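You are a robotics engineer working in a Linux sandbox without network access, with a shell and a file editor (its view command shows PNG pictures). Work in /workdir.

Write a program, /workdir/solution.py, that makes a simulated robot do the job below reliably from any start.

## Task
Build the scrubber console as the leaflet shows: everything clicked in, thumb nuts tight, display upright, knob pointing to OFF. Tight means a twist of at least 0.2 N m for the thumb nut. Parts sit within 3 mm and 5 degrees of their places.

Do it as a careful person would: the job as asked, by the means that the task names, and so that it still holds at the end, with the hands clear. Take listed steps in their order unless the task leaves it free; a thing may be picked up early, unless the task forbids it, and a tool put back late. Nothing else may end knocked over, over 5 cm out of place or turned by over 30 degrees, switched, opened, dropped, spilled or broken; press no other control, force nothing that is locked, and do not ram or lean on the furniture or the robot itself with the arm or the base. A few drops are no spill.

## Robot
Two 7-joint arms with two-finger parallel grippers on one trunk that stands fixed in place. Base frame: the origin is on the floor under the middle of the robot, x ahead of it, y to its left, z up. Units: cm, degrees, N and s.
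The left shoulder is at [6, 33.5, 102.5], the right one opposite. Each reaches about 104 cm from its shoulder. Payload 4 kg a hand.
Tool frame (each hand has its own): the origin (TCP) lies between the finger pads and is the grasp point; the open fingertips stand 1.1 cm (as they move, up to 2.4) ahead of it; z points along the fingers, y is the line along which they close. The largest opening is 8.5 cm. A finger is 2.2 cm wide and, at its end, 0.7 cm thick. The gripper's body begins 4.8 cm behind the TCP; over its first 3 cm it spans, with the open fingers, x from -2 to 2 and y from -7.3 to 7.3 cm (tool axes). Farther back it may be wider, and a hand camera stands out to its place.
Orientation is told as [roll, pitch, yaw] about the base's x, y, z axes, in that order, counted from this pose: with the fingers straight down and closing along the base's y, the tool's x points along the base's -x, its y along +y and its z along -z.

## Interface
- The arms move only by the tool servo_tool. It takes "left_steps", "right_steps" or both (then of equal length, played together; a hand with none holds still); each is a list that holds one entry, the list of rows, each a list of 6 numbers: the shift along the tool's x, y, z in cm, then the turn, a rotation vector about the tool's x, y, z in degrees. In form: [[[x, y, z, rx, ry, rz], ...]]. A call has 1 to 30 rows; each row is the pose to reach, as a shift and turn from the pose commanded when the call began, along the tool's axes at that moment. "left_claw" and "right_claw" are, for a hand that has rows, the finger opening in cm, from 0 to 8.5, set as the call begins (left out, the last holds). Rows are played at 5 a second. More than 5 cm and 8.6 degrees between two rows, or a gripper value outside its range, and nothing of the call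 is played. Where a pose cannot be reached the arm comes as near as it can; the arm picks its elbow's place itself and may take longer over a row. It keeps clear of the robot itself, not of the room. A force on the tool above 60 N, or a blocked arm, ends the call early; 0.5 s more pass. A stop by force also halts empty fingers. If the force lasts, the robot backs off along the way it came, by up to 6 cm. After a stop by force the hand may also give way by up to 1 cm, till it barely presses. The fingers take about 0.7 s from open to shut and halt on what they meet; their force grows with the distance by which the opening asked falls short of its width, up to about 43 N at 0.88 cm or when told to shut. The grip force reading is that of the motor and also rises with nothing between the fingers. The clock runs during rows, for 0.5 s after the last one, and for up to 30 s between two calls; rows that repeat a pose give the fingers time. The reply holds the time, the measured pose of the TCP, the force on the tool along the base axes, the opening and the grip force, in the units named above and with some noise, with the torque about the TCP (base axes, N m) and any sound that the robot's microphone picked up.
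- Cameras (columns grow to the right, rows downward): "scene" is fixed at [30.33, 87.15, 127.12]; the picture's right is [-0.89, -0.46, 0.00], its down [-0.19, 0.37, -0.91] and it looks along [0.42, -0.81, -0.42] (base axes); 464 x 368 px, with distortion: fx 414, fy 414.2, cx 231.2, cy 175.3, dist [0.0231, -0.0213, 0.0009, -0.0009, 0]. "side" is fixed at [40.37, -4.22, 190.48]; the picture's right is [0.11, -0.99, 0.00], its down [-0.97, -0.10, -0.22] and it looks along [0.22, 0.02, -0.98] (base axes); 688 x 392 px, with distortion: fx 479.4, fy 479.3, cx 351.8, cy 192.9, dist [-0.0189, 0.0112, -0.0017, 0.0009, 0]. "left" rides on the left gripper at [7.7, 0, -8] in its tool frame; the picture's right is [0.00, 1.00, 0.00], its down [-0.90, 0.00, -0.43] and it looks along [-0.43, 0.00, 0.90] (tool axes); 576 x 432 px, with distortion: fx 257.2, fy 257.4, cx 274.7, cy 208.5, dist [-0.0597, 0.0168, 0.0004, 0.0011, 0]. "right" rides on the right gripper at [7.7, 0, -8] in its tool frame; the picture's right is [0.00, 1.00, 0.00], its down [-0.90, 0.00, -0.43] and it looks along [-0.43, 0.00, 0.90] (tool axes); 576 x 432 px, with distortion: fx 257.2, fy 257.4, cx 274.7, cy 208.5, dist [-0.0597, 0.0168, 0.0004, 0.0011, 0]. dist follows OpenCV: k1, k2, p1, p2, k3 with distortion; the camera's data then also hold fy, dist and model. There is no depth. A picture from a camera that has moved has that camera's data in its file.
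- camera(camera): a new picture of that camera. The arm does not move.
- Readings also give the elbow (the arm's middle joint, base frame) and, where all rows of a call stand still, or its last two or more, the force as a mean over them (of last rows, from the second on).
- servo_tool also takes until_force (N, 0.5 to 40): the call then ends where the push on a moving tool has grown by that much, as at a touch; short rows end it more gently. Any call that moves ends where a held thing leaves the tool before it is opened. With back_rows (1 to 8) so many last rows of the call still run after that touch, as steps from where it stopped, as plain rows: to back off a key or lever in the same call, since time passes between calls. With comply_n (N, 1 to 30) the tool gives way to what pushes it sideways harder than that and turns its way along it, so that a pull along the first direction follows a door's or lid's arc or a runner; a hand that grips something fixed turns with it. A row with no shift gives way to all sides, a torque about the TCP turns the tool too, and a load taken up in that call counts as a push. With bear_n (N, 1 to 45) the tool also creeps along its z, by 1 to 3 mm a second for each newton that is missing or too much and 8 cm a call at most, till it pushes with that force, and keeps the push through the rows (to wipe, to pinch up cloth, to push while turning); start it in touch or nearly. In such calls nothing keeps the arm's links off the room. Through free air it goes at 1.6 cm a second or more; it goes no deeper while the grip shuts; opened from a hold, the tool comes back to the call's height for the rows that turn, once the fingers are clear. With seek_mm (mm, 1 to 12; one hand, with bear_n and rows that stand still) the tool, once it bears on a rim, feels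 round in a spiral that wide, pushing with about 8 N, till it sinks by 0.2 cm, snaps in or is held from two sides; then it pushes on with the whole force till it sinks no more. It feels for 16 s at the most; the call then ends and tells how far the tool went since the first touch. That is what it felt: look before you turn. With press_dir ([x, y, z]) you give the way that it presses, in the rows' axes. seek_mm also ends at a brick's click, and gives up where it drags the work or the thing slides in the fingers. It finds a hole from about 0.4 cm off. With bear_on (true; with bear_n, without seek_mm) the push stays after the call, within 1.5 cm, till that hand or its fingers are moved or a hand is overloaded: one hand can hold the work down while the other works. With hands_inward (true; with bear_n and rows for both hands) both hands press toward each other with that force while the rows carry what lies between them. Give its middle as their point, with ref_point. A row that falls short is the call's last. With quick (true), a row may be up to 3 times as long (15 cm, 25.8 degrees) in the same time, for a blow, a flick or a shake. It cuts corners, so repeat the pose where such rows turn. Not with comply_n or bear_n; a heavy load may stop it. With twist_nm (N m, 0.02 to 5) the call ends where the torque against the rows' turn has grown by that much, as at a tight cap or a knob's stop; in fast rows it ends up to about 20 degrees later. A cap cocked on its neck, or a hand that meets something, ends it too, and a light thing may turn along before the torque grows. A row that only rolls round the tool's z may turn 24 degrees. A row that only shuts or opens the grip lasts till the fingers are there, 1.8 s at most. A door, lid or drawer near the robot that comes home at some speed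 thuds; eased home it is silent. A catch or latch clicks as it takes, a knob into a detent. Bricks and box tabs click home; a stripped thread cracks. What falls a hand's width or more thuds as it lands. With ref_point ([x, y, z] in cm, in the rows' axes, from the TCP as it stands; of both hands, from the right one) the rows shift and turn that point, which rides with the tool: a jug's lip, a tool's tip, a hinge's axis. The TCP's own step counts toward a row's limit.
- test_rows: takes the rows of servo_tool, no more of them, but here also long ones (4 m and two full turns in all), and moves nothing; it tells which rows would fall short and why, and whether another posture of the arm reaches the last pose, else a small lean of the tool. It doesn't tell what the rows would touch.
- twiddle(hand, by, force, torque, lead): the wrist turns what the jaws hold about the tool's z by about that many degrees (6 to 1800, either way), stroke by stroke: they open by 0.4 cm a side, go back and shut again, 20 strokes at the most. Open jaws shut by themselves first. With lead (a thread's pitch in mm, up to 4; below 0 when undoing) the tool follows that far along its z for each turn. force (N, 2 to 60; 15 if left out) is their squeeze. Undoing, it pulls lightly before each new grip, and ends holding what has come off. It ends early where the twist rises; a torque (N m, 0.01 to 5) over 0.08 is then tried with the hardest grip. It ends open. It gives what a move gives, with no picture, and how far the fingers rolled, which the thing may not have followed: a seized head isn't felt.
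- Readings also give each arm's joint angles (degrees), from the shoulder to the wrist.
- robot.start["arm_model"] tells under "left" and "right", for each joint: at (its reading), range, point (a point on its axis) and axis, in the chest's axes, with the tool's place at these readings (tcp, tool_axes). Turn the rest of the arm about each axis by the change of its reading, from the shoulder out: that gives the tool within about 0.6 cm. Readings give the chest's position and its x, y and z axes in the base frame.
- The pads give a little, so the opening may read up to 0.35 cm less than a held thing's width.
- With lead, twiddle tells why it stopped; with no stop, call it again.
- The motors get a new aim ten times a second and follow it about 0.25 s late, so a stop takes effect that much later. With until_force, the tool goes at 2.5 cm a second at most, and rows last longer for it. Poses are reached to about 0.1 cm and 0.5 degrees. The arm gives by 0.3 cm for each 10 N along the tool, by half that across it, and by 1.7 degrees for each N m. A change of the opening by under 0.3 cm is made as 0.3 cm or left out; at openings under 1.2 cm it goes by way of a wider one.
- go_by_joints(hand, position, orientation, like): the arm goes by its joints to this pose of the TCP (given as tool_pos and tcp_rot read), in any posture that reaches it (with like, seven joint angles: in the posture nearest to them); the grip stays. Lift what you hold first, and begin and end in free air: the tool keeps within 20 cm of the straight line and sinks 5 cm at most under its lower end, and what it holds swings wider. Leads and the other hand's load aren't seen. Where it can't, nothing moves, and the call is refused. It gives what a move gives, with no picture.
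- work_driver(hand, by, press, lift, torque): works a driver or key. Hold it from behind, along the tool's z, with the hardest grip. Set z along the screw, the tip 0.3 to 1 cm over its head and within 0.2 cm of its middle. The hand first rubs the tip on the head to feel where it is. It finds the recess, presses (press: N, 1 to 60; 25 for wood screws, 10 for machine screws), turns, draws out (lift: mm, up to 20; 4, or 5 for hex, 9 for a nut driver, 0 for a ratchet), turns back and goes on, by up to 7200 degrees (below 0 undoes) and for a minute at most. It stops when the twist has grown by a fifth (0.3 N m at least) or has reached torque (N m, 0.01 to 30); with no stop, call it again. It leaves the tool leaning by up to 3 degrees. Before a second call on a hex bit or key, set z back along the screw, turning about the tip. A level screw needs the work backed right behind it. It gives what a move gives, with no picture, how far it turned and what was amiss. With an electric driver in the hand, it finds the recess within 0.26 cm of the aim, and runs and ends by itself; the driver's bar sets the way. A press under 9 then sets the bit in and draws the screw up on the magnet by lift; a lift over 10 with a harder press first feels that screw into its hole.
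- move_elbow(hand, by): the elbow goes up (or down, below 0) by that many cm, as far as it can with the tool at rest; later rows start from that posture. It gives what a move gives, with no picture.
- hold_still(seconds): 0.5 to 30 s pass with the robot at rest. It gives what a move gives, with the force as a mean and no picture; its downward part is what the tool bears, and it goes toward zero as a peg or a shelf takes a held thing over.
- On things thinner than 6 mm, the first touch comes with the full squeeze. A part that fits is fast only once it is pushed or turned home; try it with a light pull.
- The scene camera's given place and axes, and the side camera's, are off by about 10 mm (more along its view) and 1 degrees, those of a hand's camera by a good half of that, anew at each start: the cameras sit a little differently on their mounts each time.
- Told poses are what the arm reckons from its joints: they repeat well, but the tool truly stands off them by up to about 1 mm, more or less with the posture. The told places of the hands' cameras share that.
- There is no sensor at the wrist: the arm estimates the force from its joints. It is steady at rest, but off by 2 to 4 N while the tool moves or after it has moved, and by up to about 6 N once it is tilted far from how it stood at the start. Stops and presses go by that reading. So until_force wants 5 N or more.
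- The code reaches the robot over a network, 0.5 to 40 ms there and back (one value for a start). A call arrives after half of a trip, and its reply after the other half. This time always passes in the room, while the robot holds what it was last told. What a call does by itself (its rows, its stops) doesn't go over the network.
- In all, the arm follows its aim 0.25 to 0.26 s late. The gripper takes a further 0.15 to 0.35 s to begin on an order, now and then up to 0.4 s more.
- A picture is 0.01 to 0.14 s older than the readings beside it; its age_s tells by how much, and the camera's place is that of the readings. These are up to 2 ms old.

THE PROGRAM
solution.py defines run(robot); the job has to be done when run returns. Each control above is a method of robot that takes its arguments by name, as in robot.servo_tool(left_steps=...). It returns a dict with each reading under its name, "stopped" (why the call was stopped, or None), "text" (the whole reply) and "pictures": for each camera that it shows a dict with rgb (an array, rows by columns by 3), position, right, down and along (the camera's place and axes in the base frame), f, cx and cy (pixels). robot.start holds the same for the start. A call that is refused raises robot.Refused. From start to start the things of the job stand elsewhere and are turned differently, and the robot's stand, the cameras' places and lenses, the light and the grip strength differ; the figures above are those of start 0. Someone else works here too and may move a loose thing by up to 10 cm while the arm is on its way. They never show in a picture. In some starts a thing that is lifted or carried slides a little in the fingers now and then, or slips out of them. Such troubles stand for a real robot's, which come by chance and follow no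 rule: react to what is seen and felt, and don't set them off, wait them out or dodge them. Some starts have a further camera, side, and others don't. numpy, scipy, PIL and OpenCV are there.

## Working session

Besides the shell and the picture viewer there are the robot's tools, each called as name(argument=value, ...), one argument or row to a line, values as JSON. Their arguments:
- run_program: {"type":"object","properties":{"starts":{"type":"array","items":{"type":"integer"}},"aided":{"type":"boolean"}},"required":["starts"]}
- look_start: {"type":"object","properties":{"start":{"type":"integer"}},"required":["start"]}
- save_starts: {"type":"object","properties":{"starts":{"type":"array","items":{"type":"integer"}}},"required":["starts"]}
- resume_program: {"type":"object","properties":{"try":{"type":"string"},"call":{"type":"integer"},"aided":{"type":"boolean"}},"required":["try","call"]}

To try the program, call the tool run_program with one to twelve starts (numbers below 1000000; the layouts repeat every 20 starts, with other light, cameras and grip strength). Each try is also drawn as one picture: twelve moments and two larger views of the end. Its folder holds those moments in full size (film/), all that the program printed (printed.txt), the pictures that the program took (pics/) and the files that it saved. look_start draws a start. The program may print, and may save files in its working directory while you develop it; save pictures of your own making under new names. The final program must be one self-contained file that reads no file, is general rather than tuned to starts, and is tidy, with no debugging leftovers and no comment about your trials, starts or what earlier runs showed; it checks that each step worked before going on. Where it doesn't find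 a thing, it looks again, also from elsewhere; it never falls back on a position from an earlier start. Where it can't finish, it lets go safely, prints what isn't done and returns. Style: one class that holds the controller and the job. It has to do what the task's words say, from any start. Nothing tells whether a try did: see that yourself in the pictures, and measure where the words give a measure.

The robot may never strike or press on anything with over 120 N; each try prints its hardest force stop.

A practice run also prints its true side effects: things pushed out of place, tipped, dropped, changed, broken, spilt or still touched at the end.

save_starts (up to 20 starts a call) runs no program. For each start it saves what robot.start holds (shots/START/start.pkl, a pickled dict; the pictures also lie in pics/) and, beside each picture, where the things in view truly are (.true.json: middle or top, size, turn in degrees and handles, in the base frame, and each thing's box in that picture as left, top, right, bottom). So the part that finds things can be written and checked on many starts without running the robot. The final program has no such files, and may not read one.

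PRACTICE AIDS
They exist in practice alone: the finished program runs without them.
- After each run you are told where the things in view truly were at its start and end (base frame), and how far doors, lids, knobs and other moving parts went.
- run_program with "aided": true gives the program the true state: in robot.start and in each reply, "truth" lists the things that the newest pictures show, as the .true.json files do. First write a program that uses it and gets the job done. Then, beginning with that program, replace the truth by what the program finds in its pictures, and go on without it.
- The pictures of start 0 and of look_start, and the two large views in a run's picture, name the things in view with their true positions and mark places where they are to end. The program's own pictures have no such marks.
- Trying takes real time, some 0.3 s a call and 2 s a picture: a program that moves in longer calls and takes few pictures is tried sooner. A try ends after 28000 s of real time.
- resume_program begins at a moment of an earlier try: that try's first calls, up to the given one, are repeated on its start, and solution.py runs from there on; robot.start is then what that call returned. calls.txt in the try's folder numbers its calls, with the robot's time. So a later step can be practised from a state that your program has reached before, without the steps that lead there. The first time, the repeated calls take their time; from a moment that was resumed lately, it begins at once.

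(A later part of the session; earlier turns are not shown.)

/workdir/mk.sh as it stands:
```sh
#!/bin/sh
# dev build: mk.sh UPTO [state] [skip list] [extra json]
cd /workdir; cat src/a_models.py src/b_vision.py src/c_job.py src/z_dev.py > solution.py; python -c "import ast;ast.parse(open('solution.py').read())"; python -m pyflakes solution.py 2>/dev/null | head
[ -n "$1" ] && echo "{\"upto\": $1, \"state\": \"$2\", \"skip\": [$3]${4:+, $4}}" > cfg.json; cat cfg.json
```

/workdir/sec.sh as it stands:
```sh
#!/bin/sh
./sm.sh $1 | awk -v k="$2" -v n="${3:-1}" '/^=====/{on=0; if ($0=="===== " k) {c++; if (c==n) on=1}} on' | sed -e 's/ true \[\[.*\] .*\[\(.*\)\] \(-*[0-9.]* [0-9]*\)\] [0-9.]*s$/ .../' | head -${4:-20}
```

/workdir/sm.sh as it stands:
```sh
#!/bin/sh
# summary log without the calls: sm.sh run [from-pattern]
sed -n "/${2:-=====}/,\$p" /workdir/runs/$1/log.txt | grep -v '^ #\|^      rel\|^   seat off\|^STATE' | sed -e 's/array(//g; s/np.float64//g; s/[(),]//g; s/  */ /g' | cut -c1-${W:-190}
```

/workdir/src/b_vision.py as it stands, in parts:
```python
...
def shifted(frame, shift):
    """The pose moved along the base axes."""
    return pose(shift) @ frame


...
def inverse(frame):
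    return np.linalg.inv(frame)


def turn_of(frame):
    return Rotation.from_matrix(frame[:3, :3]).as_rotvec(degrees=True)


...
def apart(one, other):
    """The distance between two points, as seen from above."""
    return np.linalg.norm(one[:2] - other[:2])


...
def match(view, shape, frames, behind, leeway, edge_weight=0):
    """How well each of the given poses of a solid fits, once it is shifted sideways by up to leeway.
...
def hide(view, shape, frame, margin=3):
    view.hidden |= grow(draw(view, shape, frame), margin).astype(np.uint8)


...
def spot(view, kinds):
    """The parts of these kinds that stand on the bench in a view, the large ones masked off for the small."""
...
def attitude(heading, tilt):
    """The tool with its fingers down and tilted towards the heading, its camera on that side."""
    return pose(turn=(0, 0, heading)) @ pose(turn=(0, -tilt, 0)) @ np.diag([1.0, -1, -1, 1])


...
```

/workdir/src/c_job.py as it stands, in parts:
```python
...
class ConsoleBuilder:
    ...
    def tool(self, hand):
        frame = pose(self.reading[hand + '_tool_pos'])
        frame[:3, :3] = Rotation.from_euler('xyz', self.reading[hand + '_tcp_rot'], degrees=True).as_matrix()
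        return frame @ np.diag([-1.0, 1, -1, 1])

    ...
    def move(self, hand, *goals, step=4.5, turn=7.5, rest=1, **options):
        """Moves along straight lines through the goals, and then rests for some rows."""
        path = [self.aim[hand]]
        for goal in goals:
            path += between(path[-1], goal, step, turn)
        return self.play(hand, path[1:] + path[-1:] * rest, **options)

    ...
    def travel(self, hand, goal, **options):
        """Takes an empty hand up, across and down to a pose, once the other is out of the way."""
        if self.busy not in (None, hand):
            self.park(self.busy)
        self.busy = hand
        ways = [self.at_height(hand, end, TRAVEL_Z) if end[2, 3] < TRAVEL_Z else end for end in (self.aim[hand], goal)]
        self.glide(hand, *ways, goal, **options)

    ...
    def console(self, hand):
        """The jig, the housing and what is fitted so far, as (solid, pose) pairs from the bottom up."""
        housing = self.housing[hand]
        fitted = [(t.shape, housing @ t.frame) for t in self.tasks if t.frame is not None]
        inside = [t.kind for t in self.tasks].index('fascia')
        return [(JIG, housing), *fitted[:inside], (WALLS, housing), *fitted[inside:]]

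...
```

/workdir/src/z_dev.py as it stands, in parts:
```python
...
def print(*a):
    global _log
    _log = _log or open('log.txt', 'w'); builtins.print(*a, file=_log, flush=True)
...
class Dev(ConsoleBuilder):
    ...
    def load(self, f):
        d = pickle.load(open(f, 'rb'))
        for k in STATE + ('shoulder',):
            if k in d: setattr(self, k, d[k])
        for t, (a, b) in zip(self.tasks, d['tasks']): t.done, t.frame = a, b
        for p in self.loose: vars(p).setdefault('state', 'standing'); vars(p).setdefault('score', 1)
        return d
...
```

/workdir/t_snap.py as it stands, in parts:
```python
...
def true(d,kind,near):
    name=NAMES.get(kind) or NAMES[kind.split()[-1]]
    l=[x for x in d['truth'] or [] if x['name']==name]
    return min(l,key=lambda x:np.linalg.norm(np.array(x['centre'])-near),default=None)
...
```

```bash
cd /workdir; grep -h "out of reach" runs/026_start12/log.txt | head -3 | cut -c1-700; python -c "
import pickle,numpy as np
np.set_printoptions(suppress=True,precision=3,linewidth=200)
s=pickle.load(open('shots/0/start.pkl','rb'))
for h in ('left','right'):
    for k,v in s['arm_model'][h].items(): print(h,k,np.array(v).tolist())
"
```

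```text
 #108 193.7 l 30r {} -> [76.43, 8.22, 86.46] F[0.5, 0.5, -1.2] M[-0.27, 0.1, -0.06] w2.8 ['left hand out of reach, approached as far as the arm can: row 30 (row 30: joint 7 at its end (1 is at the shoulder); short by 0.9 cm and 0.0 degrees)']
 #109 194.5 l 5r {} -> [76.46, 8.07, 86.13] F[2.9, 0.9, 0.6] M[-0.4, 0.34, -0.13] w2.8 ['left hand out of reach, approached as far as the arm can: row 1 (row 1: joint 7 at its end (1 is at the shoulder); short by 1.5 cm and 0.0 degrees)']
 #111 195.5 l 14r {} -> [76.53, 7.66, 85.75] F[1.0, 0.2, 1.4] M[-0.2, 0.1, -0.1] w2.8 ['left hand out of reach, approached as far as the arm can: row 2 (row 2: joint 7 at its end (1 is at the shoulder); short by 0.5 cm and 1.0 degrees)']
left at [3.39, 17.43, -31.35, 82.39, 9.04, 82.62, 145.33]
left range [[-175.0, 175.0], [-126.0, 126.0], [-175.0, 175.0], [2.0, 145.0], [-175.0, 175.0], [-117.0, 117.0], [-175.0, 175.0]]
left point [[6.0, 33.0, -12.84], [6.03, 33.54, 0.0], [12.36, 33.8, 20.07], [18.3, 32.9, 40.24], [34.95, 20.61, 37.69], [43.58, 14.61, 36.34], [43.59, 14.58, 19.6]]
left axis [[0.0, 0.0, -1.0], [0.0591, 0.9983, 0.0], [0.299, -0.0177, 0.9541], [0.5459, 0.8232, -0.1558], [0.8154, -0.5648, -0.1272], [0.5694, 0.822, -0.0001], [0.001, -0.0008, -1.0]]
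left slides [False, False, False, False, False, False, False]
left tcp [43.6, 14.57, 5.39]
left tool_axes [[-1.0, 0.0006, -0.001], [0.0006, 1.0, -0.0008], [0.001, -0.0008, -1.0]]
right at [-37.5, 31.07, -76.42, 82.3, 30.1, 89.62, 143.1]
right range [[-175.0, 175.0], [-126.0, 126.0], [-175.0, 175.0], [2.0, 145.0], [-175.0, 175.0], [-117.0, 117.0], [-175.0, 175.0]]
right point [[6.0, -33.0, -12.84], [5.67, -33.43, 0.0], [13.9, -40.54, 18.02], [22.18, -46.71, 36.36], [38.52, -33.75, 36.57], [46.97, -27.37, 36.51], [46.98, -27.34, 19.76]]
right axis [[0.0, 0.0, 1.0], [0.6088, 0.7933, 0.0], [-0.4094, 0.3142, -0.8565], [-0.5175, 0.6932, 0.5017], [-0.7994, -0.6007, 0.0054], [-0.6007, 0.7994, 0.0002], [-0.0009, -0.0009, 1.0]]
right slides [False, False, False, False, False, False, False]
right tcp [46.99, -27.33, 5.56]
right tool_axes [[-1.0, -0.0005, -0.0009], [-0.0005, 1.0, 0.0009], [0.0009, 0.0009, -1.0]]
```

```bash
cd /workdir; python - <<'E'
import pickle,numpy as np
np.set_printoptions(suppress=True,precision=0,linewidth=200)
o=pickle.load(open('runs/027_start1/joints.pkl','rb'))
S={'left':np.array([6,33.5,102.5]),'right':np.array([6,-33.5,102.5])}
for h,tag,T,j,e,oor in o:
    if tag=='neutral' or tag[3]==20 and tag[2]!=0: continue
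    w=T[:3,3]-31*T[:3,2]; d=w-S[h]; L=np.linalg.norm(d); d/=L
    up=np.array([0,0,1.])-d*d[2]; up/=np.linalg.norm(up); side=np.cross(up,d)*(1 if h=='left' else -1)
    v=e-S[h]; sw=np.degrees(np.arctan2(v@side,v@up))
    if h=='left' and (tag[3]!=20): print(h,tag,j,'L %.0f swivel %.0f'%(L,sw),oor)
print([ (h,np.round(j).astype(int).tolist()) for h,tag,T,j,e,oor in o if tag=='neutral'][::3])
E
```

```text
left (60, 50, -90, -30) [-7. 43. -9. 83. 42. 62. 67.] L 55 swivel 7 False
left (60, 50, -90, 60) [-49.  78. -43.  37. -10. 102. 116.] L 69 swivel 44 False
left (60, 50, -50, -30) [-5. 56. -2. 55. 25. 88. 49.] L 65 swivel 3 False
left (60, 50, -50, 60) [-73.  66. -52.  88. -20.  45. 109.] L 52 swivel 47 False
left (60, 50, 50, -30) [-26.  68.  -7.  29.  -8. 110. -29.] L 71 swivel 9 False
left (60, 50, 50, 60) [ 48.  64.  68. 123.  13. -14. -82.] L 37 swivel -56 False
left (60, 50, 90, -30) [-30.  54.   2.  59. -27.  84. -51.] L 64 swivel -0 False
left (60, 50, 90, 60) [  36.   62.   48.   86.   24.   52. -112.] L 55 swivel -40 False
left (60, 50, 0, -30) [-15.  72.  -7.  20.  14. 118.  14.] L 72 swivel 10 False
left (60, 50, 0, 60) [-41.  41. -12. 130.  32. -49.   2.] L 32 swivel 9 False
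left (66, 28, -90, -30) [  3.  60. -40.  57.  59.  92.  49.] L 65 swivel 36 False
left (66, 28, -90, 60) [-44.  86. -81.  59.  22.  75.  88.] L 64 swivel 81 False
left (66, 28, -50, -30) [  9.  73. -31.  22.  45. 114.  34.] L 72 swivel 33 False
left (66, 28, -50, 60) [-58.  74. -72. 104.  38.  12.  45.] L 45 swivel 67 False
left (66, 28, 50, -30) [-10.  69. -23.  29.  -2. 103. -52.] L 71 swivel 24 False
left (66, 28, 50, 60) [  47.   52.   26.   97.   63.   44. -133.] L 50 swivel -19 False
left (66, 28, 90, -30) [-20.  54. -22.  65. -13.  68. -79.] L 62 swivel 19 False
left (66, 28, 90, 60) [  34.   70.   18.   46.   36.   93. -120.] L 68 swivel -15 False
left (66, 28, 0, -30) [  2.  70.  -8.  24.   4. 116.  -6.] L 72 swivel 10 False
left (66, 28, 0, 60) [ 33.  45.  35. 129.   8. -49. -30.] L 34 swivel -23 False
left (60, 8, -90, -30) [ 28.  64. -30.  42.  47. 101.  42.] L 69 swivel 29 False
left (60, 8, -90, 60) [-35.  80. -76.  85.  19.  43.  77.] L 54 swivel 73 False
left (60, 8, -50, -30) [ 30.  70.   0.  24.  10. 114.  22.] L 72 swivel 3 False
left (60, 8, -50, 60) [-20.  50. -38. 120.  35. -30.  16.] L 37 swivel 29 False
left (60, 8, 50, -30) [  9.  58.  -8.  51. -20.  85. -59.] L 66 swivel 8 False
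left (60, 8, 50, 60) [  69.   62.   36.   76.   33.   61. -117.] L 59 swivel -30 False
left (60, 8, 90, -30) [  8.  44.  -4.  81. -34.  54. -81.] L 56 swivel 4 False
left (60, 8, 90, 60) [  50.   80.   34.   25.   16.  115. -120.] L 72 swivel -30 False
left (60, 8, 0, -30) [ 17.  70. -12.  24.   0. 114. -24.] L 72 swivel 15 False
left (60, 8, 0, 60) [ 86.  66.  71. 124.  23. -26. -87.] L 37 swivel -60 False
[('right', [-29, 34, -10, 98, -3, 30, 23]), ('right', [-35, 35, -21, 98, 10, 30, 12]), ('right', [38, 37, 13, 91, 3, 35, -31]), ('right', [28, 37, -2, 91, 19, 36, -44]), ('left', [-24, 33, -5, 98, -8, 31, 28]), ('left', [-36, 35, -22, 98, 11, 30, 11]), ('left', [-11, 40, -28, 91, 34, 37, -33]), ('left', [-10, 39, -26, 91, 32, 36, -31]), ('left', [24, 37, -9, 91, 26, 38, -49]), ('left', [28, 37, -2, 91, 19, 36, -44])]
```

```bash
cd /workdir; cat > exp.py <<'E'
hand='left'
def rows(*goals): return [[np.r_[s[:3,3], turn_of(s)].tolist() for s in [inverse(b.aim[hand]) @ g for g in goals]]]
def J(tag): print(tag, b.reading[hand+'_joint angles'], b.reading[hand+'_tool_pos'], b.reading[hand+'_tcp_rot'])
at = lambda h, t, x=62, y=25, z=88: shifted(attitude(h, t), (x, y, z))
b.travel(hand, at(0,20), opening=4); J('neutral')
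rest = b.reading[hand+'_joint angles']
for name, gs in (('ok', [at(50,60), at(50,-30), at(0,20)]), ('far', [at(0,-30,70)]), ('near', [at(0,60,48)]), ('wind', [at(-60,60), at(0,60), at(60,60), at(60,20), at(0,20), at(-60,20), at(-60,60), at(0,60), at(60,60), at(60,20), at(0,20)])):
    t0=time.time(); r = robot.test_rows(left_steps=rows(*gs))
    print(name, f'{time.time()-t0:.1f}s', {k: v for k, v in r.items() if k!='pictures'})
for rep in range(2):
  for g in [at(-60,20), at(-60,60), at(0,60), at(60,60), at(60,20), at(0,20)]:
    b.move(hand, g, turn=8.4, rest=0); J('wind')
    if 'out of reach' in b.reading['text']: b.aim[hand] = b.tool(hand)
b.move(hand, at(0,20,z=100)); J('up')
g = at(0,25.5,50,45,100)
rot = Rotation.from_matrix((g @ np.diag([-1.,1,-1,1]))[:3,:3]).as_euler('xyz', degrees=True)
flipped = list(rest); flipped[4] -= 180; flipped[5] *= -1; flipped[6] += 180
for like in (flipped, rest):
    try:
        b.reading = robot.go_by_joints(hand=hand, position=g[:3,3].tolist(), orientation=rot.tolist(), like=list(like)); J('joints'); print(b.reading['text'])
    except robot.Refused as e: print('refused', e)
E
./mk.sh -1 015_start1/state_34.pkl
```

```text
{"upto": -1, "state": "015_start1/state_34.pkl", "skip": []}
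```

resume_program(
  try="015_start1",
  call=34,
)

```text
start 1: the program ran to its end; ended at 112 s after 21 calls; force stops 0; side effects: none; picture: runs/028_start1/film.png
truly, at the start (base frame, cm): relay board middle [84.8, -27.2, 75.2], turned -82.0 degrees; console fascia middle [78.6, 34.2, 75.0], turned -112.0 degrees; plug-in relay middle [60.0, 12.4, 75.3], turned -81.0 degrees; plug-in relay middle [59.7, 18.3, 75.3], turned -96.0 degrees; cartridge fuse middle [56.7, 27.0, 75.2], turned -74.0 degrees; cartridge fuse middle [61.2, 41.9, 75.2], turned -92.0 degrees; cartridge fuse middle [55.6, 22.6, 75.2], turned -83.0 degrees; thumb nut middle [74.0, -28.7, 74.7], turned -85.0 degrees; thumb nut middle [73.7, -21.1, 74.7], turned -102.0 degrees; push button middle [54.4, -28.2, 75.2], turned -121.0 degrees; push button middle [64.1, -25.6, 75.2], turned -107.0 degrees; push button middle [57.9, -38.0, 75.2], turned -65.0 degrees; signal lens middle [54.9, -13.8, 75.3], turned -65.0 degrees; signal lens middle [62.3, -18.6, 75.3], turned -99.0 degrees; stop button middle [66.2, -37.1, 76.0], turned -94.0 degrees; hour display middle [56.7, 3.2, 75.0], turned -112.0 degrees
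truly, at the end (base frame, cm): relay board middle [84.8, -27.2, 75.2], turned -82.0 degrees; console fascia middle [78.6, 34.2, 75.0], turned -112.0 degrees; plug-in relay middle [60.0, 12.4, 75.3], turned -81.0 degrees; plug-in relay middle [59.7, 18.3, 75.3], turned -96.0 degrees; cartridge fuse middle [56.7, 27.0, 75.2], turned -74.0 degrees; cartridge fuse middle [61.2, 41.9, 75.2], turned -92.0 degrees; cartridge fuse middle [55.6, 22.6, 75.2], turned -83.0 degrees; thumb nut middle [74.0, -28.7, 74.7], turned -85.0 degrees; thumb nut middle [73.7, -21.1, 74.7], turned -102.0 degrees; push button middle [54.4, -28.2, 75.2], turned -121.0 degrees; push button middle [64.1, -25.6, 75.2], turned -107.0 degrees; push button middle [57.9, -38.0, 75.2], turned -65.0 degrees; signal lens middle [54.9, -13.8, 75.3], turned -65.0 degrees; signal lens middle [62.3, -18.6, 75.3], turned -99.0 degrees; stop button middle [66.2, -37.1, 76.0], turned -94.0 degrees; hour display middle [56.7, 3.2, 75.0], turned -112.0 degrees
```

```bash
cd /workdir; grep -v '^ #' runs/028_start1/log.txt | cut -c1-900
```

```text
neutral [10.8, 32.4, 1.2, 99.3, 6.1, 28.5, -14.7] [61.99, 24.98, 88.0] [-0.2, 20.2, 180.0]
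ok 0.2s {'stopped': None, 'text': 'every row is in reach', 'every row is in reach': ''}
far 0.4s {'stopped': None, 'text': 'left hand would fall short: row 1 (row 1: the arm is stretched; short by 2.0 cm and 12.0 degrees; no clear posture reaches the last pose from here; it does with the tool turned by [0.0, -30.0, 0.0] degrees about the base axes)', 'left hand would fall short': 'row 1 (row 1: the arm is stretched; short by 2.0 cm and 12.0 degrees; no clear posture reaches the last pose from here; it does with the tool turned by [0.0, -30.0, 0.0] degrees about the base axes)'}
near 0.3s {'stopped': None, 'text': 'left hand would fall short: row 1 (row 1: joint 4 at its end (1 is at the shoulder); short by 4.0 cm and 11.0 degrees; no clear posture reaches the last pose from here; it does with the tool turned by [5.0, 11.0, 9.0] degrees about the base axes)', 'left hand would fall short': 'row 1 (row 1: joint 4 at its end (1 is at the shoulder); short by 4.0 cm and 11.0 degrees; no clear posture reaches the last pose from here; it does with the tool turned by [5.0, 11.0, 9.0] degrees about the base axes)'}
wind 1.3s {'stopped': None, 'text': 'every row is in reach', 'every row is in reach': ''}
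wind [-22.1, 42.6, -35.2, 88.7, 9.3, 43.1, 50.8] [62.04, 24.98, 88.03] [-0.2, 20.1, 120.0]
wind [-57.0, 71.2, -67.1, 104.2, 2.9, 18.1, 82.4] [61.97, 24.97, 88.08] [-0.3, 60.2, 119.5]
wind [-22.1, 56.7, -54.3, 132.9, -31.8, -73.0, 45.0] [62.03, 25.01, 88.01] [0.3, 60.0, -179.9]
wind [11.6, 62.5, -45.1, 88.6, -88.8, -100.4, 34.1] [62.0, 25.03, 87.97] [0.5, 60.1, -119.7]
wind [-12.4, 58.3, -65.8, 81.6, -108.5, -84.2, 59.7] [61.96, 24.97, 88.06] [-0.1, 20.0, -120.2]
wind [-29.9, 60.6, -79.2, 97.7, -99.3, -68.3, 112.7] [61.99, 24.98, 87.98] [-0.2, 20.1, 179.8]
wind [-33.0, 90.3, -115.7, 90.7, -88.3, -95.8, 175.5] [61.99, 25.05, 87.99] [-0.1, 20.0, 127.3]
wind [-32.7, 92.4, -118.6, 91.6, -86.1, -97.6, 175.5] [61.97, 25.04, 87.99] [-0.1, 21.1, 127.3]
wind [-28.4, 105.6, -104.0, 132.8, -23.1, -110.2, 102.5] [61.93, 24.96, 88.07] [0.7, 60.0, -179.3]
wind [4.3, 73.4, -65.5, 87.9, -74.8, -117.4, 36.9] [61.99, 25.02, 88.02] [-0.3, 60.0, -120.2]
wind [-14.6, 64.9, -77.0, 81.2, -100.5, -92.8, 57.4] [62.0, 24.96, 88.04] [-0.1, 19.7, -120.0]
wind [-30.4, 67.9, -88.4, 97.4, -93.2, -78.1, 111.3] [61.99, 24.99, 88.07] [-0.1, 19.9, -179.9]
up [-30.2, 59.3, -96.7, 86.6, -103.2, -87.6, 120.2] [62.05, 25.01, 100.06] [-0.1, 19.9, -179.7]
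joints [-72.1, 61.0, -111.9, 111.3, -106.6, -79.8, 132.3] [50.01, 45.03, 100.01] [0.2, 25.4, -180.0]
clock: 105.5
left_tool_pos: [50.01, 45.03, 100.01]
left_tcp_rot: [0.2, 25.4, -180.0]
left_ft_force: [0.0, -1.4, -0.2]
left_moment: [0.34, -0.07, 0.05]
left_width: 4.01
left_finger_force: 0.0
left_joint angles: [-72.1, 61.0, -111.9, 111.3, -106.6, -79.8, 132.3]
left_elbow: [15.79, 68.18, 123.39]
right_tool_pos: [49.98, -44.95, 99.96]
right_tcp_rot: [0.1, 25.4, -180.0]
right_ft_force: [0.2, 0.7, -0.3]
right_moment: [0.15, 0.08, -0.24]
right_width: 8.52
right_finger_force: 0.1
right_joint angles: [-31.4, 8.7, -11.3, 112.5, -11.9, 35.6, 28.8]
right_elbow: [11.0, -36.7, 144.1]
chest position: [0.0, -0.0, 102.48]
chest axes: [[1.0, 0.0001, 0.0], [-0.0001, 1.0, 0.0], [0.0, 0.0, 1.0]]
joints [-35.0, 8.8, -15.2, 112.6, -10.9, 35.2, 28.0] [49.99, 45.06, 100.01] [-0.1, 25.7, 180.0]
clock: 112.0
left_tool_pos: [49.99, 45.06, 100.01]
left_tcp_rot: [-0.1, 25.7, 180.0]
left_ft_force: [-0.6, -0.8, -0.8]
left_moment: [0.37, -0.16, -0.02]
left_width: 4.01
left_finger_force: 0.1
left_joint angles: [-35.0, 8.8, -15.2, 112.6, -10.9, 35.2, 28.0]
left_elbow: [10.81, 37.11, 144.11]
right_tool_pos: [49.98, -44.96, 99.97]
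right_tcp_rot: [0.1, 25.4, -180.0]
right_ft_force: [-0.7, 0.8, -0.4]
right_moment: [0.16, -0.09, -0.19]
right_width: 8.52
right_finger_force: 0.0
right_joint angles: [-31.4, 8.7, -11.3, 112.5, -11.9, 35.6, 28.8]
right_elbow: [11.0, -36.7, 144.1]
chest position: [0.0, -0.0, 102.48]
chest axes: [[1.0, 0.0, 0.0], [0.0, 1.0, 0.0], [0.0, 0.0, 1.0]]
```

```bash
cd /workdir; grep -c "out of reach" runs/023_*/log.txt runs/02[01]_*/log.txt | tr '\n' ' '; cat > t_fp.py <<'E'
from t_snap import *
import collections
out=[]
fs=sorted(glob.glob('runs/026_*/snap_*.pkl'))
n=0
for f in fs:
    d=pickle.load(open(f,'rb'))
    if d['what']!='search' or not d['truth']: continue
    n+=1
    if n%int(sys.argv[1]): continue
    d=load(f); b=d['b']; v=d['v']
    for thing in b.console(d['hand']): hide(v,*thing)
    for m in spot(v,[t.kind for t in b.tasks if t.frame is None]):
        if m.kind=='knob': continue
        t=true(d,m.kind,m.frame[:3,3]); e=9 if t is None else apart(np.array(t['centre']),m.frame[:3,3])
        out.append((m.kind,e,t and t['tilt'],m.fit,m.clear,m.seen,m.frame[:2,3],f))
pickle.dump(out,open('/tmp/fp.pkl','wb'))
print(n,len(out))
for o in out:
    if o[1]>1.5: print('FALSE',o[0],'%.1f'%o[1],o[2],'fit %.2f clear %.2f seen %.2f'%o[3:6],o[6],o[7][5:])
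for k in sorted({o[0] for o in out}):
    a=np.array([o[3:6] for o in out if o[0]==k and o[1]<1.5 and o[2]<5])
    if len(a): print(k,len(a),np.percentile(a,[2,10,50],axis=0).T.round(2).tolist())
E
time python t_fp.py 2 | cut -c1-150 | tail -70
```

```text
runs/023_start10/log.txt:0 runs/023_start11/log.txt:0 runs/023_start14/log.txt:0 runs/023_start15/log.txt:9 runs/023_start16/log.txt:0 runs/023_start2/log.txt:0 runs/023_start3/log.txt:0 runs/023_start4/log.txt:0 runs/023_start5/log.txt:0 runs/023_start6/log.txt:0 runs/023_start7/log.txt:0 runs/023_start8/log.txt:0 runs/020_start1/log.txt:0 runs/021_start1/log.txt:0 162 472
FALSE relay 17.6 180 fit 0.33 clear 0.75 seen 0.98 [61.68 -2.58] 026_start12/snap_1027.pkl
FALSE relay 17.0 0 fit 0.28 clear 0.70 seen 0.69 [76.2  47.65] 026_start12/snap_339.pkl
FALSE relay 16.6 0 fit 0.33 clear 0.68 seen 0.82 [58.7  2.2] 026_start12/snap_958.pkl
FALSE relay 12.1 0 fit 0.29 clear 0.76 seen 1.00 [57.77 -1.65] 026_start18/snap_1039.pkl
FALSE relay 12.4 0 fit 0.35 clear 0.64 seen 0.91 [63.89 -2.  ] 026_start18/snap_1231.pkl
FALSE green fuse 50.7 0 fit 0.28 clear 0.74 seen 0.74 [ 54.05 -23.72] 026_start3/snap_085.pkl
FALSE relay 14.5 0 fit 0.31 clear 0.95 seen 0.59 [62.54 -3.35] 026_start3/snap_477.pkl
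blue button 12 [[0.39, 0.4, 0.46], [0.93, 0.93, 0.95], [0.92, 1.0, 1.0]]
display 64 [[0.37, 0.42, 0.45], [0.88, 0.92, 0.94], [0.85, 1.0, 1.0]]
fascia 28 [[0.44, 0.45, 0.46], [0.91, 0.94, 0.95], [0.68, 0.78, 0.88]]
green button 9 [[0.33, 0.33, 0.36], [0.94, 0.94, 0.95], [0.72, 0.82, 1.0]]
green fuse 56 [[0.47, 0.48, 0.5], [0.89, 0.9, 0.92], [1.0, 1.0, 1.0]]
nut 6 [[0.44, 0.46, 0.53], [0.75, 0.82, 0.92], [0.69, 0.83, 1.0]]
orange lens 59 [[0.46, 0.5, 0.52], [0.85, 0.86, 0.9], [0.65, 1.0, 1.0]]
purple lens 55 [[0.65, 0.66, 0.67], [0.86, 0.87, 0.9], [1.0, 1.0, 1.0]]
red fuse 55 [[0.35, 0.4, 0.44], [0.79, 0.86, 0.89], [0.81, 0.84, 1.0]]
relay 90 [[0.6, 0.61, 0.64], [0.93, 0.94, 0.95], [0.82, 0.84, 1.0]]
stop button 10 [[0.61, 0.61, 0.62], [0.9, 0.91, 0.94], [0.86, 0.98, 1.0]]
white button 7 [[0.47, 0.47, 0.48], [0.94, 0.94, 0.94], [0.98, 0.99, 1.0]]
yellow fuse 6 [[0.48, 0.48, 0.51], [0.85, 0.85, 0.89], [1.0, 1.0, 1.0]]
real	1m41.483s
user	1m33.859s
sys	0m7.442s
```

```bash
cd /workdir; python - <<'E'
import re,glob,numpy as np
for f in sorted(glob.glob('runs/026_*/log.txt')):
    rows=[]
    for l in open(f):
        m=re.match(r"study (.*?) \[(.*?)\] -> (.*) fit \[(.*?)\] true (.*)",l)
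        if not m or m.group(1) in ('board','fascia'): continue
        kind=m.group(1); t=eval(m.group(5)); fit=m.group(4)
        p=re.search(r'array\(\[(.*?)\]\)',m.group(3))
        if p:
            p=np.array([float(x) for x in p.group(1).split(',')]); e=np.linalg.norm(p-t[0][0]) if t else -1
            lean=re.search(r'lean (\d+)',m.group(3)).group(1)
            rows.append(f"{kind[:9]}:{fit}:e{e:.1f}:z{p[2]:.1f}:{lean}/{t[0][2] if t else ''}")
        else:
            q=np.array([float(x) for x in m.group(2).split()]); e=np.linalg.norm(q-t[0][0]) if t else -1
            rows.append(f"({kind[:9]}:{fit}:e{e:.1f})")
    out=[]
    for r in rows:
        if r.split(':')[0::2] != (out[-1].split(':')[0::2] if out else None): out.append(r)
    print(f[9:16],' '.join(out[:60]))
E
```

```text
start11 relay:0.88:e0.1:z75.4:90/90 relay:0.86:e0.1:z75.3:0/0 yellow fu:0.95:e0.1:z74.8:90/90 (yellow fu:-1.26:e14.1) yellow fu:0.91:e0.0:z75.1:90/90 yellow fu:1.11:e0.1:z75.2:0/0 red fuse:1.01:e0.1:z75.2:0/0 nut:0.88:e0.4:z81.9:0/24 nut:0.96:e0.2:z74.8:0/0 purple le:1.14:e0.2:z75.0:90/90 purple le:1.13:e0.2:z75.3:0/0 display:0.65:e0.2:z75.0:0/0 display:0.66:e0.1:z75.0:0/0 display:0.65:e0.2:z75.0:0/0 display:0.65:e0.1:z75.0:0/0 white but:0.9:e0.2:z75.4:72/72 white but:0.92:e0.1:z75.2:0/0 green but:0.96:e0.1:z75.2:0/0 knob:0.74:e-1.0:z74.9:0/ stop butt:0.94:e0.1:z76.0:0/0 stop butt:0.84:e0.2:z75.7:72/72 stop butt:0.86:e0.1:z75.7:72/72 stop butt:0.94:e0.1:z76.0:0/0
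start12 relay:0.76:e0.2:z75.4:90/90 relay:0.93:e0.2:z75.3:0/0 relay:0.93:e0.3:z75.3:0/0 relay:0.86:e0.2:z75.3:0/0 yellow fu:1.02:e0.2:z74.8:90/90 yellow fu:1.11:e0.2:z75.2:0/0 yellow fu:1.12:e0.3:z75.2:0/0 yellow fu:1.14:e0.2:z75.2:0/0 red fuse:1.05:e0.2:z75.2:0/0 red fuse:0.98:e0.7:z74.8:90/89 red fuse:0.92:e0.2:z74.8:90/90 red fuse:0.85:e0.3:z75.1:90/90 red fuse:1.07:e0.2:z75.2:0/0 nut:0.91:e0.1:z81.3:0/0 nut:0.93:e0.2:z74.8:0/0 purple le:1.13:e0.1:z82.0:0/0 display:0.81:e0.2:z75.0:0/0 white but:0.89:e0.1:z75.2:180/180 white but:0.82:e0.1:z75.4:90/90 white but:0.8:e0.1:z75.2:0/0 knob:0.69:e-1.0:z74.9:0/ stop butt:0.82:e0.1:z76.0:0/0
start13 relay:0.85:e0.1:z75.3:0/0 yellow fu:1.04:e0.1:z75.2:0/0 red fuse:0.99:e0.1:z75.2:0/0 nut:0.88:e0.1:z74.8:0/0 nut:0.44:e0.4:z75.5:125/54 nut:0.9:e0.1:z74.8:0/0 purple le:1.11:e0.1:z75.0:90/90 purple le:1.11:e0.0:z75.3:0/0 display:0.55:e0.1:z75.0:0/0 white but:0.87:e0.1:z75.4:72/72 white but:0.96:e0.1:z75.2:0/0 knob:0.61:e-1.0:z81.5:0/ stop butt:0.82:e0.1:z76.0:0/0
start18 relay:0.92:e0.0:z75.3:0/0 relay:0.86:e0.1:z75.3:0/0 relay:0.49:e16.5:z74.5:90/0 relay:0.46:e17.6:z74.4:90/0 relay:0.49:e18.4:z74.4:90/0 relay:0.47:e19.3:z74.4:90/0 relay:0.45:e20.6:z74.4:90/0 relay:0.48:e21.5:z74.4:90/0 relay:0.47:e22.8:z74.4:90/0 relay:0.49:e24.2:z74.4:90/0 relay:0.49:e24.4:z74.3:90/0 (relay:0.38:e24.4) relay:0.93:e0.0:z75.3:0/0 yellow fu:1.08:e0.1:z75.2:0/0 yellow fu:1.18:e0.6:z75.3:0/0 yellow fu:1.13:e0.7:z75.2:0/0 yellow fu:1.14:e0.6:z75.3:0/0 yellow fu:1.11:e0.7:z75.2:0/0 yellow fu:1.12:e0.6:z75.3:0/0 yellow fu:1.11:e0.7:z75.2:0/0 yellow fu:1.08:e0.6:z75.3:0/0 yellow fu:1.18:e0.7:z75.2:0/0 yellow fu:1.16:e0.6:z75.3:0/0 yellow fu:1.15:e0.7:z75.2:0/0 yellow fu:1.15:e0.6:z75.3:0/0 yellow fu:1.14:e0.7:z75.2:0/0 yellow fu:1.11:e0.6:z75.3:0/0 yellow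 fu:1.16:e0.7:z75.2:0/0 yellow fu:1.14:e0.6:z75.3:0/0 yellow fu:1.13:e0.7:z75.2:0/0 yellow fu:1.16:e0.6:z75.3:0/0 yellow fu:1.17:e0.7:z75.2:0/0 yellow fu:1.14:e0.6:z75.3:0/0 yellow fu:1.13:e0.7:z75.2:0/0 yellow fu:1.12:e0.6:z75.3:0/0 yellow fu:1.15:e0.7:z75.2:0/0 yellow fu:1.15:e0.6:z75.3:0/0 yellow fu:1.11:e0.7:z75.2:0/0 red fuse:0.91:e0.1:z74.8:90/90 red fuse:1.08:e0.1:z75.2:0/0 nut:0.83:e0.1:z75.3:90/90 nut:0.92:e0.1:z74.8:0/0 purple le:0.42:e7.5:z75.2:125/0 purple le:0.45:e8.3:z73.4:125/0 purple le:0.4:e8.2:z73.3:125/0 orange le:1.01:e0.1:z75.3:0/0 display:0.66:e0.0:z75.0:0/0 white but:0.89:e0.2:z75.4:90/90 white but:0.98:e0.1:z75.2:0/0 knob:0.71:e-1.0:z74.9:0/ stop butt:0.74:e0.1:z75.7:72/72 stop butt:0.95:e0.1:z76.0:0/0
start2/ relay:0.5:e12.6:z74.5:90/0 relay:0.48:e13.1:z75.7:90/0 relay:0.49:e14.7:z74.8:90/0 relay:0.53:e15.6:z74.6:90/0 yellow fu:0.86:e0.1:z74.8:90/90 yellow fu:1.13:e0.6:z74.8:90/90 yellow fu:1.14:e0.6:z75.3:0/0 yellow fu:1.05:e0.7:z75.2:0/0 yellow fu:1.06:e0.6:z75.3:0/0 yellow fu:1.06:e0.7:z75.2:0/0 yellow fu:1.05:e0.6:z75.3:0/0 yellow fu:1.07:e0.7:z75.2:0/0 yellow fu:1.08:e0.6:z75.3:0/0 yellow fu:1.07:e0.7:z75.2:0/0 red fuse:1.12:e0.1:z75.2:0/0 nut:0.98:e0.2:z74.8:0/0 nut:1.05:e0.1:z74.8:180/180 nut:0.82:e0.1:z75.3:90/90 nut:0.89:e0.2:z74.8:0/0 purple le:1.07:e0.1:z75.0:90/90 purple le:1.09:e0.1:z75.3:0/0 display:0.88:e0.1:z75.0:0/0 display:0.87:e0.0:z75.0:0/0 display:0.87:e0.1:z75.0:0/0 (white but:0.05:e22.0) white but:0.89:e0.2:z75.2:180/180 (white but:0.15:e19.0) white but:0.86:e0.1:z75.4:90/90 (white but:0.03:e19.0) white but:0.87:e0.1:z75.4:90/90 (white but:0.03:e19.1) white but:0.91:e0.1:z75.4:90/90 (white but:0.08:e19.1) white but:0.86:e0.2:z75.4:90/90 (white but:0.04:e19.1) white but:0.88:e0.1:z75.4:90/90 (white but:0.04:e19.0) white but:0.87:e0.1:z75.4:90/90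 (white but:0.05:e19.2) white but:0.87:e0.1:z75.4:90/90 (white but:0.05:e19.0) white but:0.87:e0.2:z75.4:90/90 (white but:0.07:e19.0) white but:0.88:e0.1:z75.4:90/90 (white but:0.05:e19.1) white but:0.86:e0.1:z75.4:90/90 (white but:0.04:e19.0) white but:0.88:e0.1:z75.4:90/90 (white but:0.05:e19.0) white but:0.86:e0.1:z75.4:90/90 (white but:0.06:e19.0) white but:0.85:e0.2:z75.4:90/90 (white but:0.05:e19.0) white but:0.87:e0.1:z75.4:90/90 (white but:0.06:e19.0) white but:0.86:e0.1:z75.4:90/90 (white but:0.05:e19.0) white but:0.9:e0.1:z75.4:90/90 (white but:0.07:e19.1) white but:0.88:e0.1:z75.4:90/90
start3/ (relay:-1.11:e6.3) relay:0.88:e0.1:z75.3:0/0 relay:0.46:e11.5:z74.8:90/0 relay:0.47:e12.7:z74.7:90/0 relay:0.47:e13.7:z74.6:90/0 relay:0.46:e12.9:z75.4:90/0 relay:0.46:e13.7:z76.7:90/0 relay:0.46:e13.9:z76.5:90/0 relay:0.43:e14.4:z76.3:90/0 relay:0.47:e15.7:z73.9:90/0 relay:0.47:e16.6:z74.2:90/0 relay:0.47:e17.7:z74.2:90/0 yellow fu:1.14:e0.1:z75.2:0/0 red fuse:1.06:e0.1:z75.2:0/0 nut:1.07:e0.1:z81.4:0/0 purple le:0.79:e0.1:z75.2:72/77 purple le:1.08:e0.2:z75.2:72/77 display:0.71:e0.0:z75.0:0/0 display:0.74:e0.7:z75.7:90/68 display:0.85:e0.1:z75.0:0/0 (white but:0.06:e21.3) white but:0.84:e0.1:z75.4:72/72 white but:0.82:e0.0:z75.4:72/72 white but:0.83:e0.1:z75.4:72/72 white but:0.83:e0.0:z75.4:72/72 blue butt:0.99:e0.1:z75.2:0/0 blue butt:1.01:e0.0:z75.2:0/0 blue butt:0.99:e0.1:z75.2:0/0 knob:0.79:e-1.0:z74.9:0/ stop butt:1.02:e0.1:z82.7:0/0 stop butt:0.91:e0.0:z76.0:0/0
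```

```bash
cd /workdir; W=170 ./sec.sh 026_start2 "yellow fuse" 1 26; echo; W=170 ./sec.sh 026_start11 "display" 1 24
```

```text
===== yellow fuse
plan yellow fuse standing [55.47 20.72 74. ] yaw -60.0 lean 0.0 right head 30 tilt 20 room 1.00 0.2s
close yellow fuse [55.38 20.51 74. ] yaw -61.4 lean 0.0 true [[55.4 20.6 75.2] -61.0 0]
sight yellow fuse mid [55.4 20.42 75.25] yaw -61.3 lean 0.2 moved [ 0.03 -0.09 0. ] share 0.97 true [[55.4 20.5 75.3] -62.0 1] 
DROPPED yellow fuse from [55.38 20.51 74. ] at [65.91 5.08 81.17]
The yellow fuse: dropped on purpose.
suspects yellow fuse [[64.28 2.91 75.2 ]] ...
study yellow fuse [64.28 2.91 75.2 ] -> 'fallen' [64.31 2.87 74.75] 'yaw 180 lean 90' fit [0.86] true [[64.3 2.9 74.7] -176.0 90]
rescue yellow fuse left [64.31 2.87 76.68] head -0 tilt 0->0 w 2.50 1.3s
setdown [64.22 40.77 74.75] yaw -169.8 lean 90.0 head 10
study yellow fuse [64. 42. 74.75] -> 'fallen' [63.95 41.91 74.75] 'yaw 10 lean 90' fit [1.13] true [[63.9 41.9 75.3] -169.0 90]
rescue yellow fuse left [64.21 40.41 76.42] head 100 tilt 60->-30 w 2.20 0.6s
setdown [63.99 42. 74.01] yaw -130.1 lean 0.2 head -40
study yellow fuse [64. 42. 75.26] -> 'standing' [64.42 41.53 75.31] 'yaw 50 lean 0' fit [1.14] true [[64.4 41.5 75.9] 50.0 0]
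plan yellow fuse standing [64.42 41.53 74.06] yaw -130.0 lean 0.0 left head -40 tilt 20 room 1.00 0.1s
close yellow fuse None true [[64.4 41.5 75.9] 50.0 0]
suspects yellow fuse [[64.71 42.25 75.2 ]] ...
study yellow fuse [64.71 42.25 75.2 ] -> 'standing' [64.42 41.52 75.31] 'yaw 50 lean 0' fit [1.05] true [[64.4 41.5 75.9] 50.0 0]
plan yellow fuse standing [64.42 41.52 74.06] yaw -130.0 lean 0.0 left head -40 tilt 20 room 0.57 0.1s
close yellow fuse None true [[64.4 41.5 75.9] 50.0 0]
suspects yellow fuse [[64.71 42.17 75.2 ]] ...
study yellow fuse [64.71 42.17 75.2 ] -> 'standing' [64.43 41.53 75.26] 'yaw 50 lean 0' fit [1.07] true [[64.4 41.5 75.9] 50.0 0]
plan yellow fuse standing [64.43 41.53 74.01] yaw -130.0 lean 0.0 left head -40 tilt 20 room 0.53 0.1s
close yellow fuse None true [[64.4 41.5 75.9] 50.0 0]
suspects yellow fuse [[64.73 42.29 75.2 ]] ...
study yellow fuse [64.73 42.29 75.2 ] -> 'standing' [64.43 41.52 75.34] 'yaw 50 lean 0' fit [1.06] true [[64.4 41.5 75.9] 50.0 0]

===== display
study display [55.87 -2.98 75. ] -> 'standing' [55.81 -3.05 75. ] 'yaw -90 lean 0' fit [0.65] true [[55.9 -3.2 75.0] -93.0 0]
plan display standing [55.81 -3.05 74. ] yaw -90.0 lean 0.0 left head -90 tilt 40 room 1.00 0.1s
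SHORT [ -2.46 1.18 -10.88] [ 9.22 -1.98 -14.44]
close display [55.91 -3.12 74. ] yaw -93.3 lean 0.0 true [[55.9 -3.2 75.0] -93.0 0]
The display: the fingers did not get hold of it.
SHORT [ -1.7 -12.57 -11.86] [ 10.28 -2.22 -17.71]
study display [55.91 -3.12 75. ] -> 'standing' [55.81 -3.05 75. ] 'yaw -90 lean 0' fit [0.66] true [[55.9 -3.2 75.0] -93.0 0]
plan display standing [55.81 -3.05 74. ] yaw -90.0 lean 0.0 left head -90 tilt 40 room 1.00 0.2s
SHORT [ -2.58 1.19 -11.03] [ 9.16 -2.34 -14.73]
close display [55.93 -3.15 74. ] yaw -93.3 lean 0.0 true [[55.9 -3.2 75.0] -93.0 0]
The display: the fingers did not get hold of it.
SHORT [ -1.62 -12.82 -11.89] [ 10.23 -2.71 -18.01]
study display [55.93 -3.15 75. ] -> 'standing' [55.81 -3.08 75. ] 'yaw -90 lean 0' fit [0.66] true [[55.9 -3.2 75.0] -93.0 0]
plan display standing [55.81 -3.08 74. ] yaw -90.0 lean 0.0 left head -90 tilt 40 room 1.00 0.2s
SHORT [ -2.77 1.23 -10.93] [ 9.28 -2.47 -14.66]
close display [55.91 -3.13 74. ] yaw -93.2 lean 0.0 true [[55.9 -3.2 75.0] -93.0 0]
The display: the fingers did not get hold of it.
SHORT [ -1.77 -12.76 -11.74] [ 10.32 -2.75 -17.55]
study display [55.91 -3.13 75. ] -> 'standing' [55.84 -3.06 75. ] 'yaw -90 lean 0' fit [0.65] true [[55.9 -3.2 75.0] -93.0 0]
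plan display standing [55.84 -3.06 74. ] yaw -90.0 lean 0.0 left head -90 tilt 40 room 1.00 0.1s
SHORT [ -2.69 1.1 -10.88] [ 9.44 -1.99 -14.6 ]
close display [55.92 -3.13 74. ] yaw -93.3 lean 0.0 true [[55.9 -3.2 75.0] -93.0 0]
The display: the fingers did not get hold of it.
```

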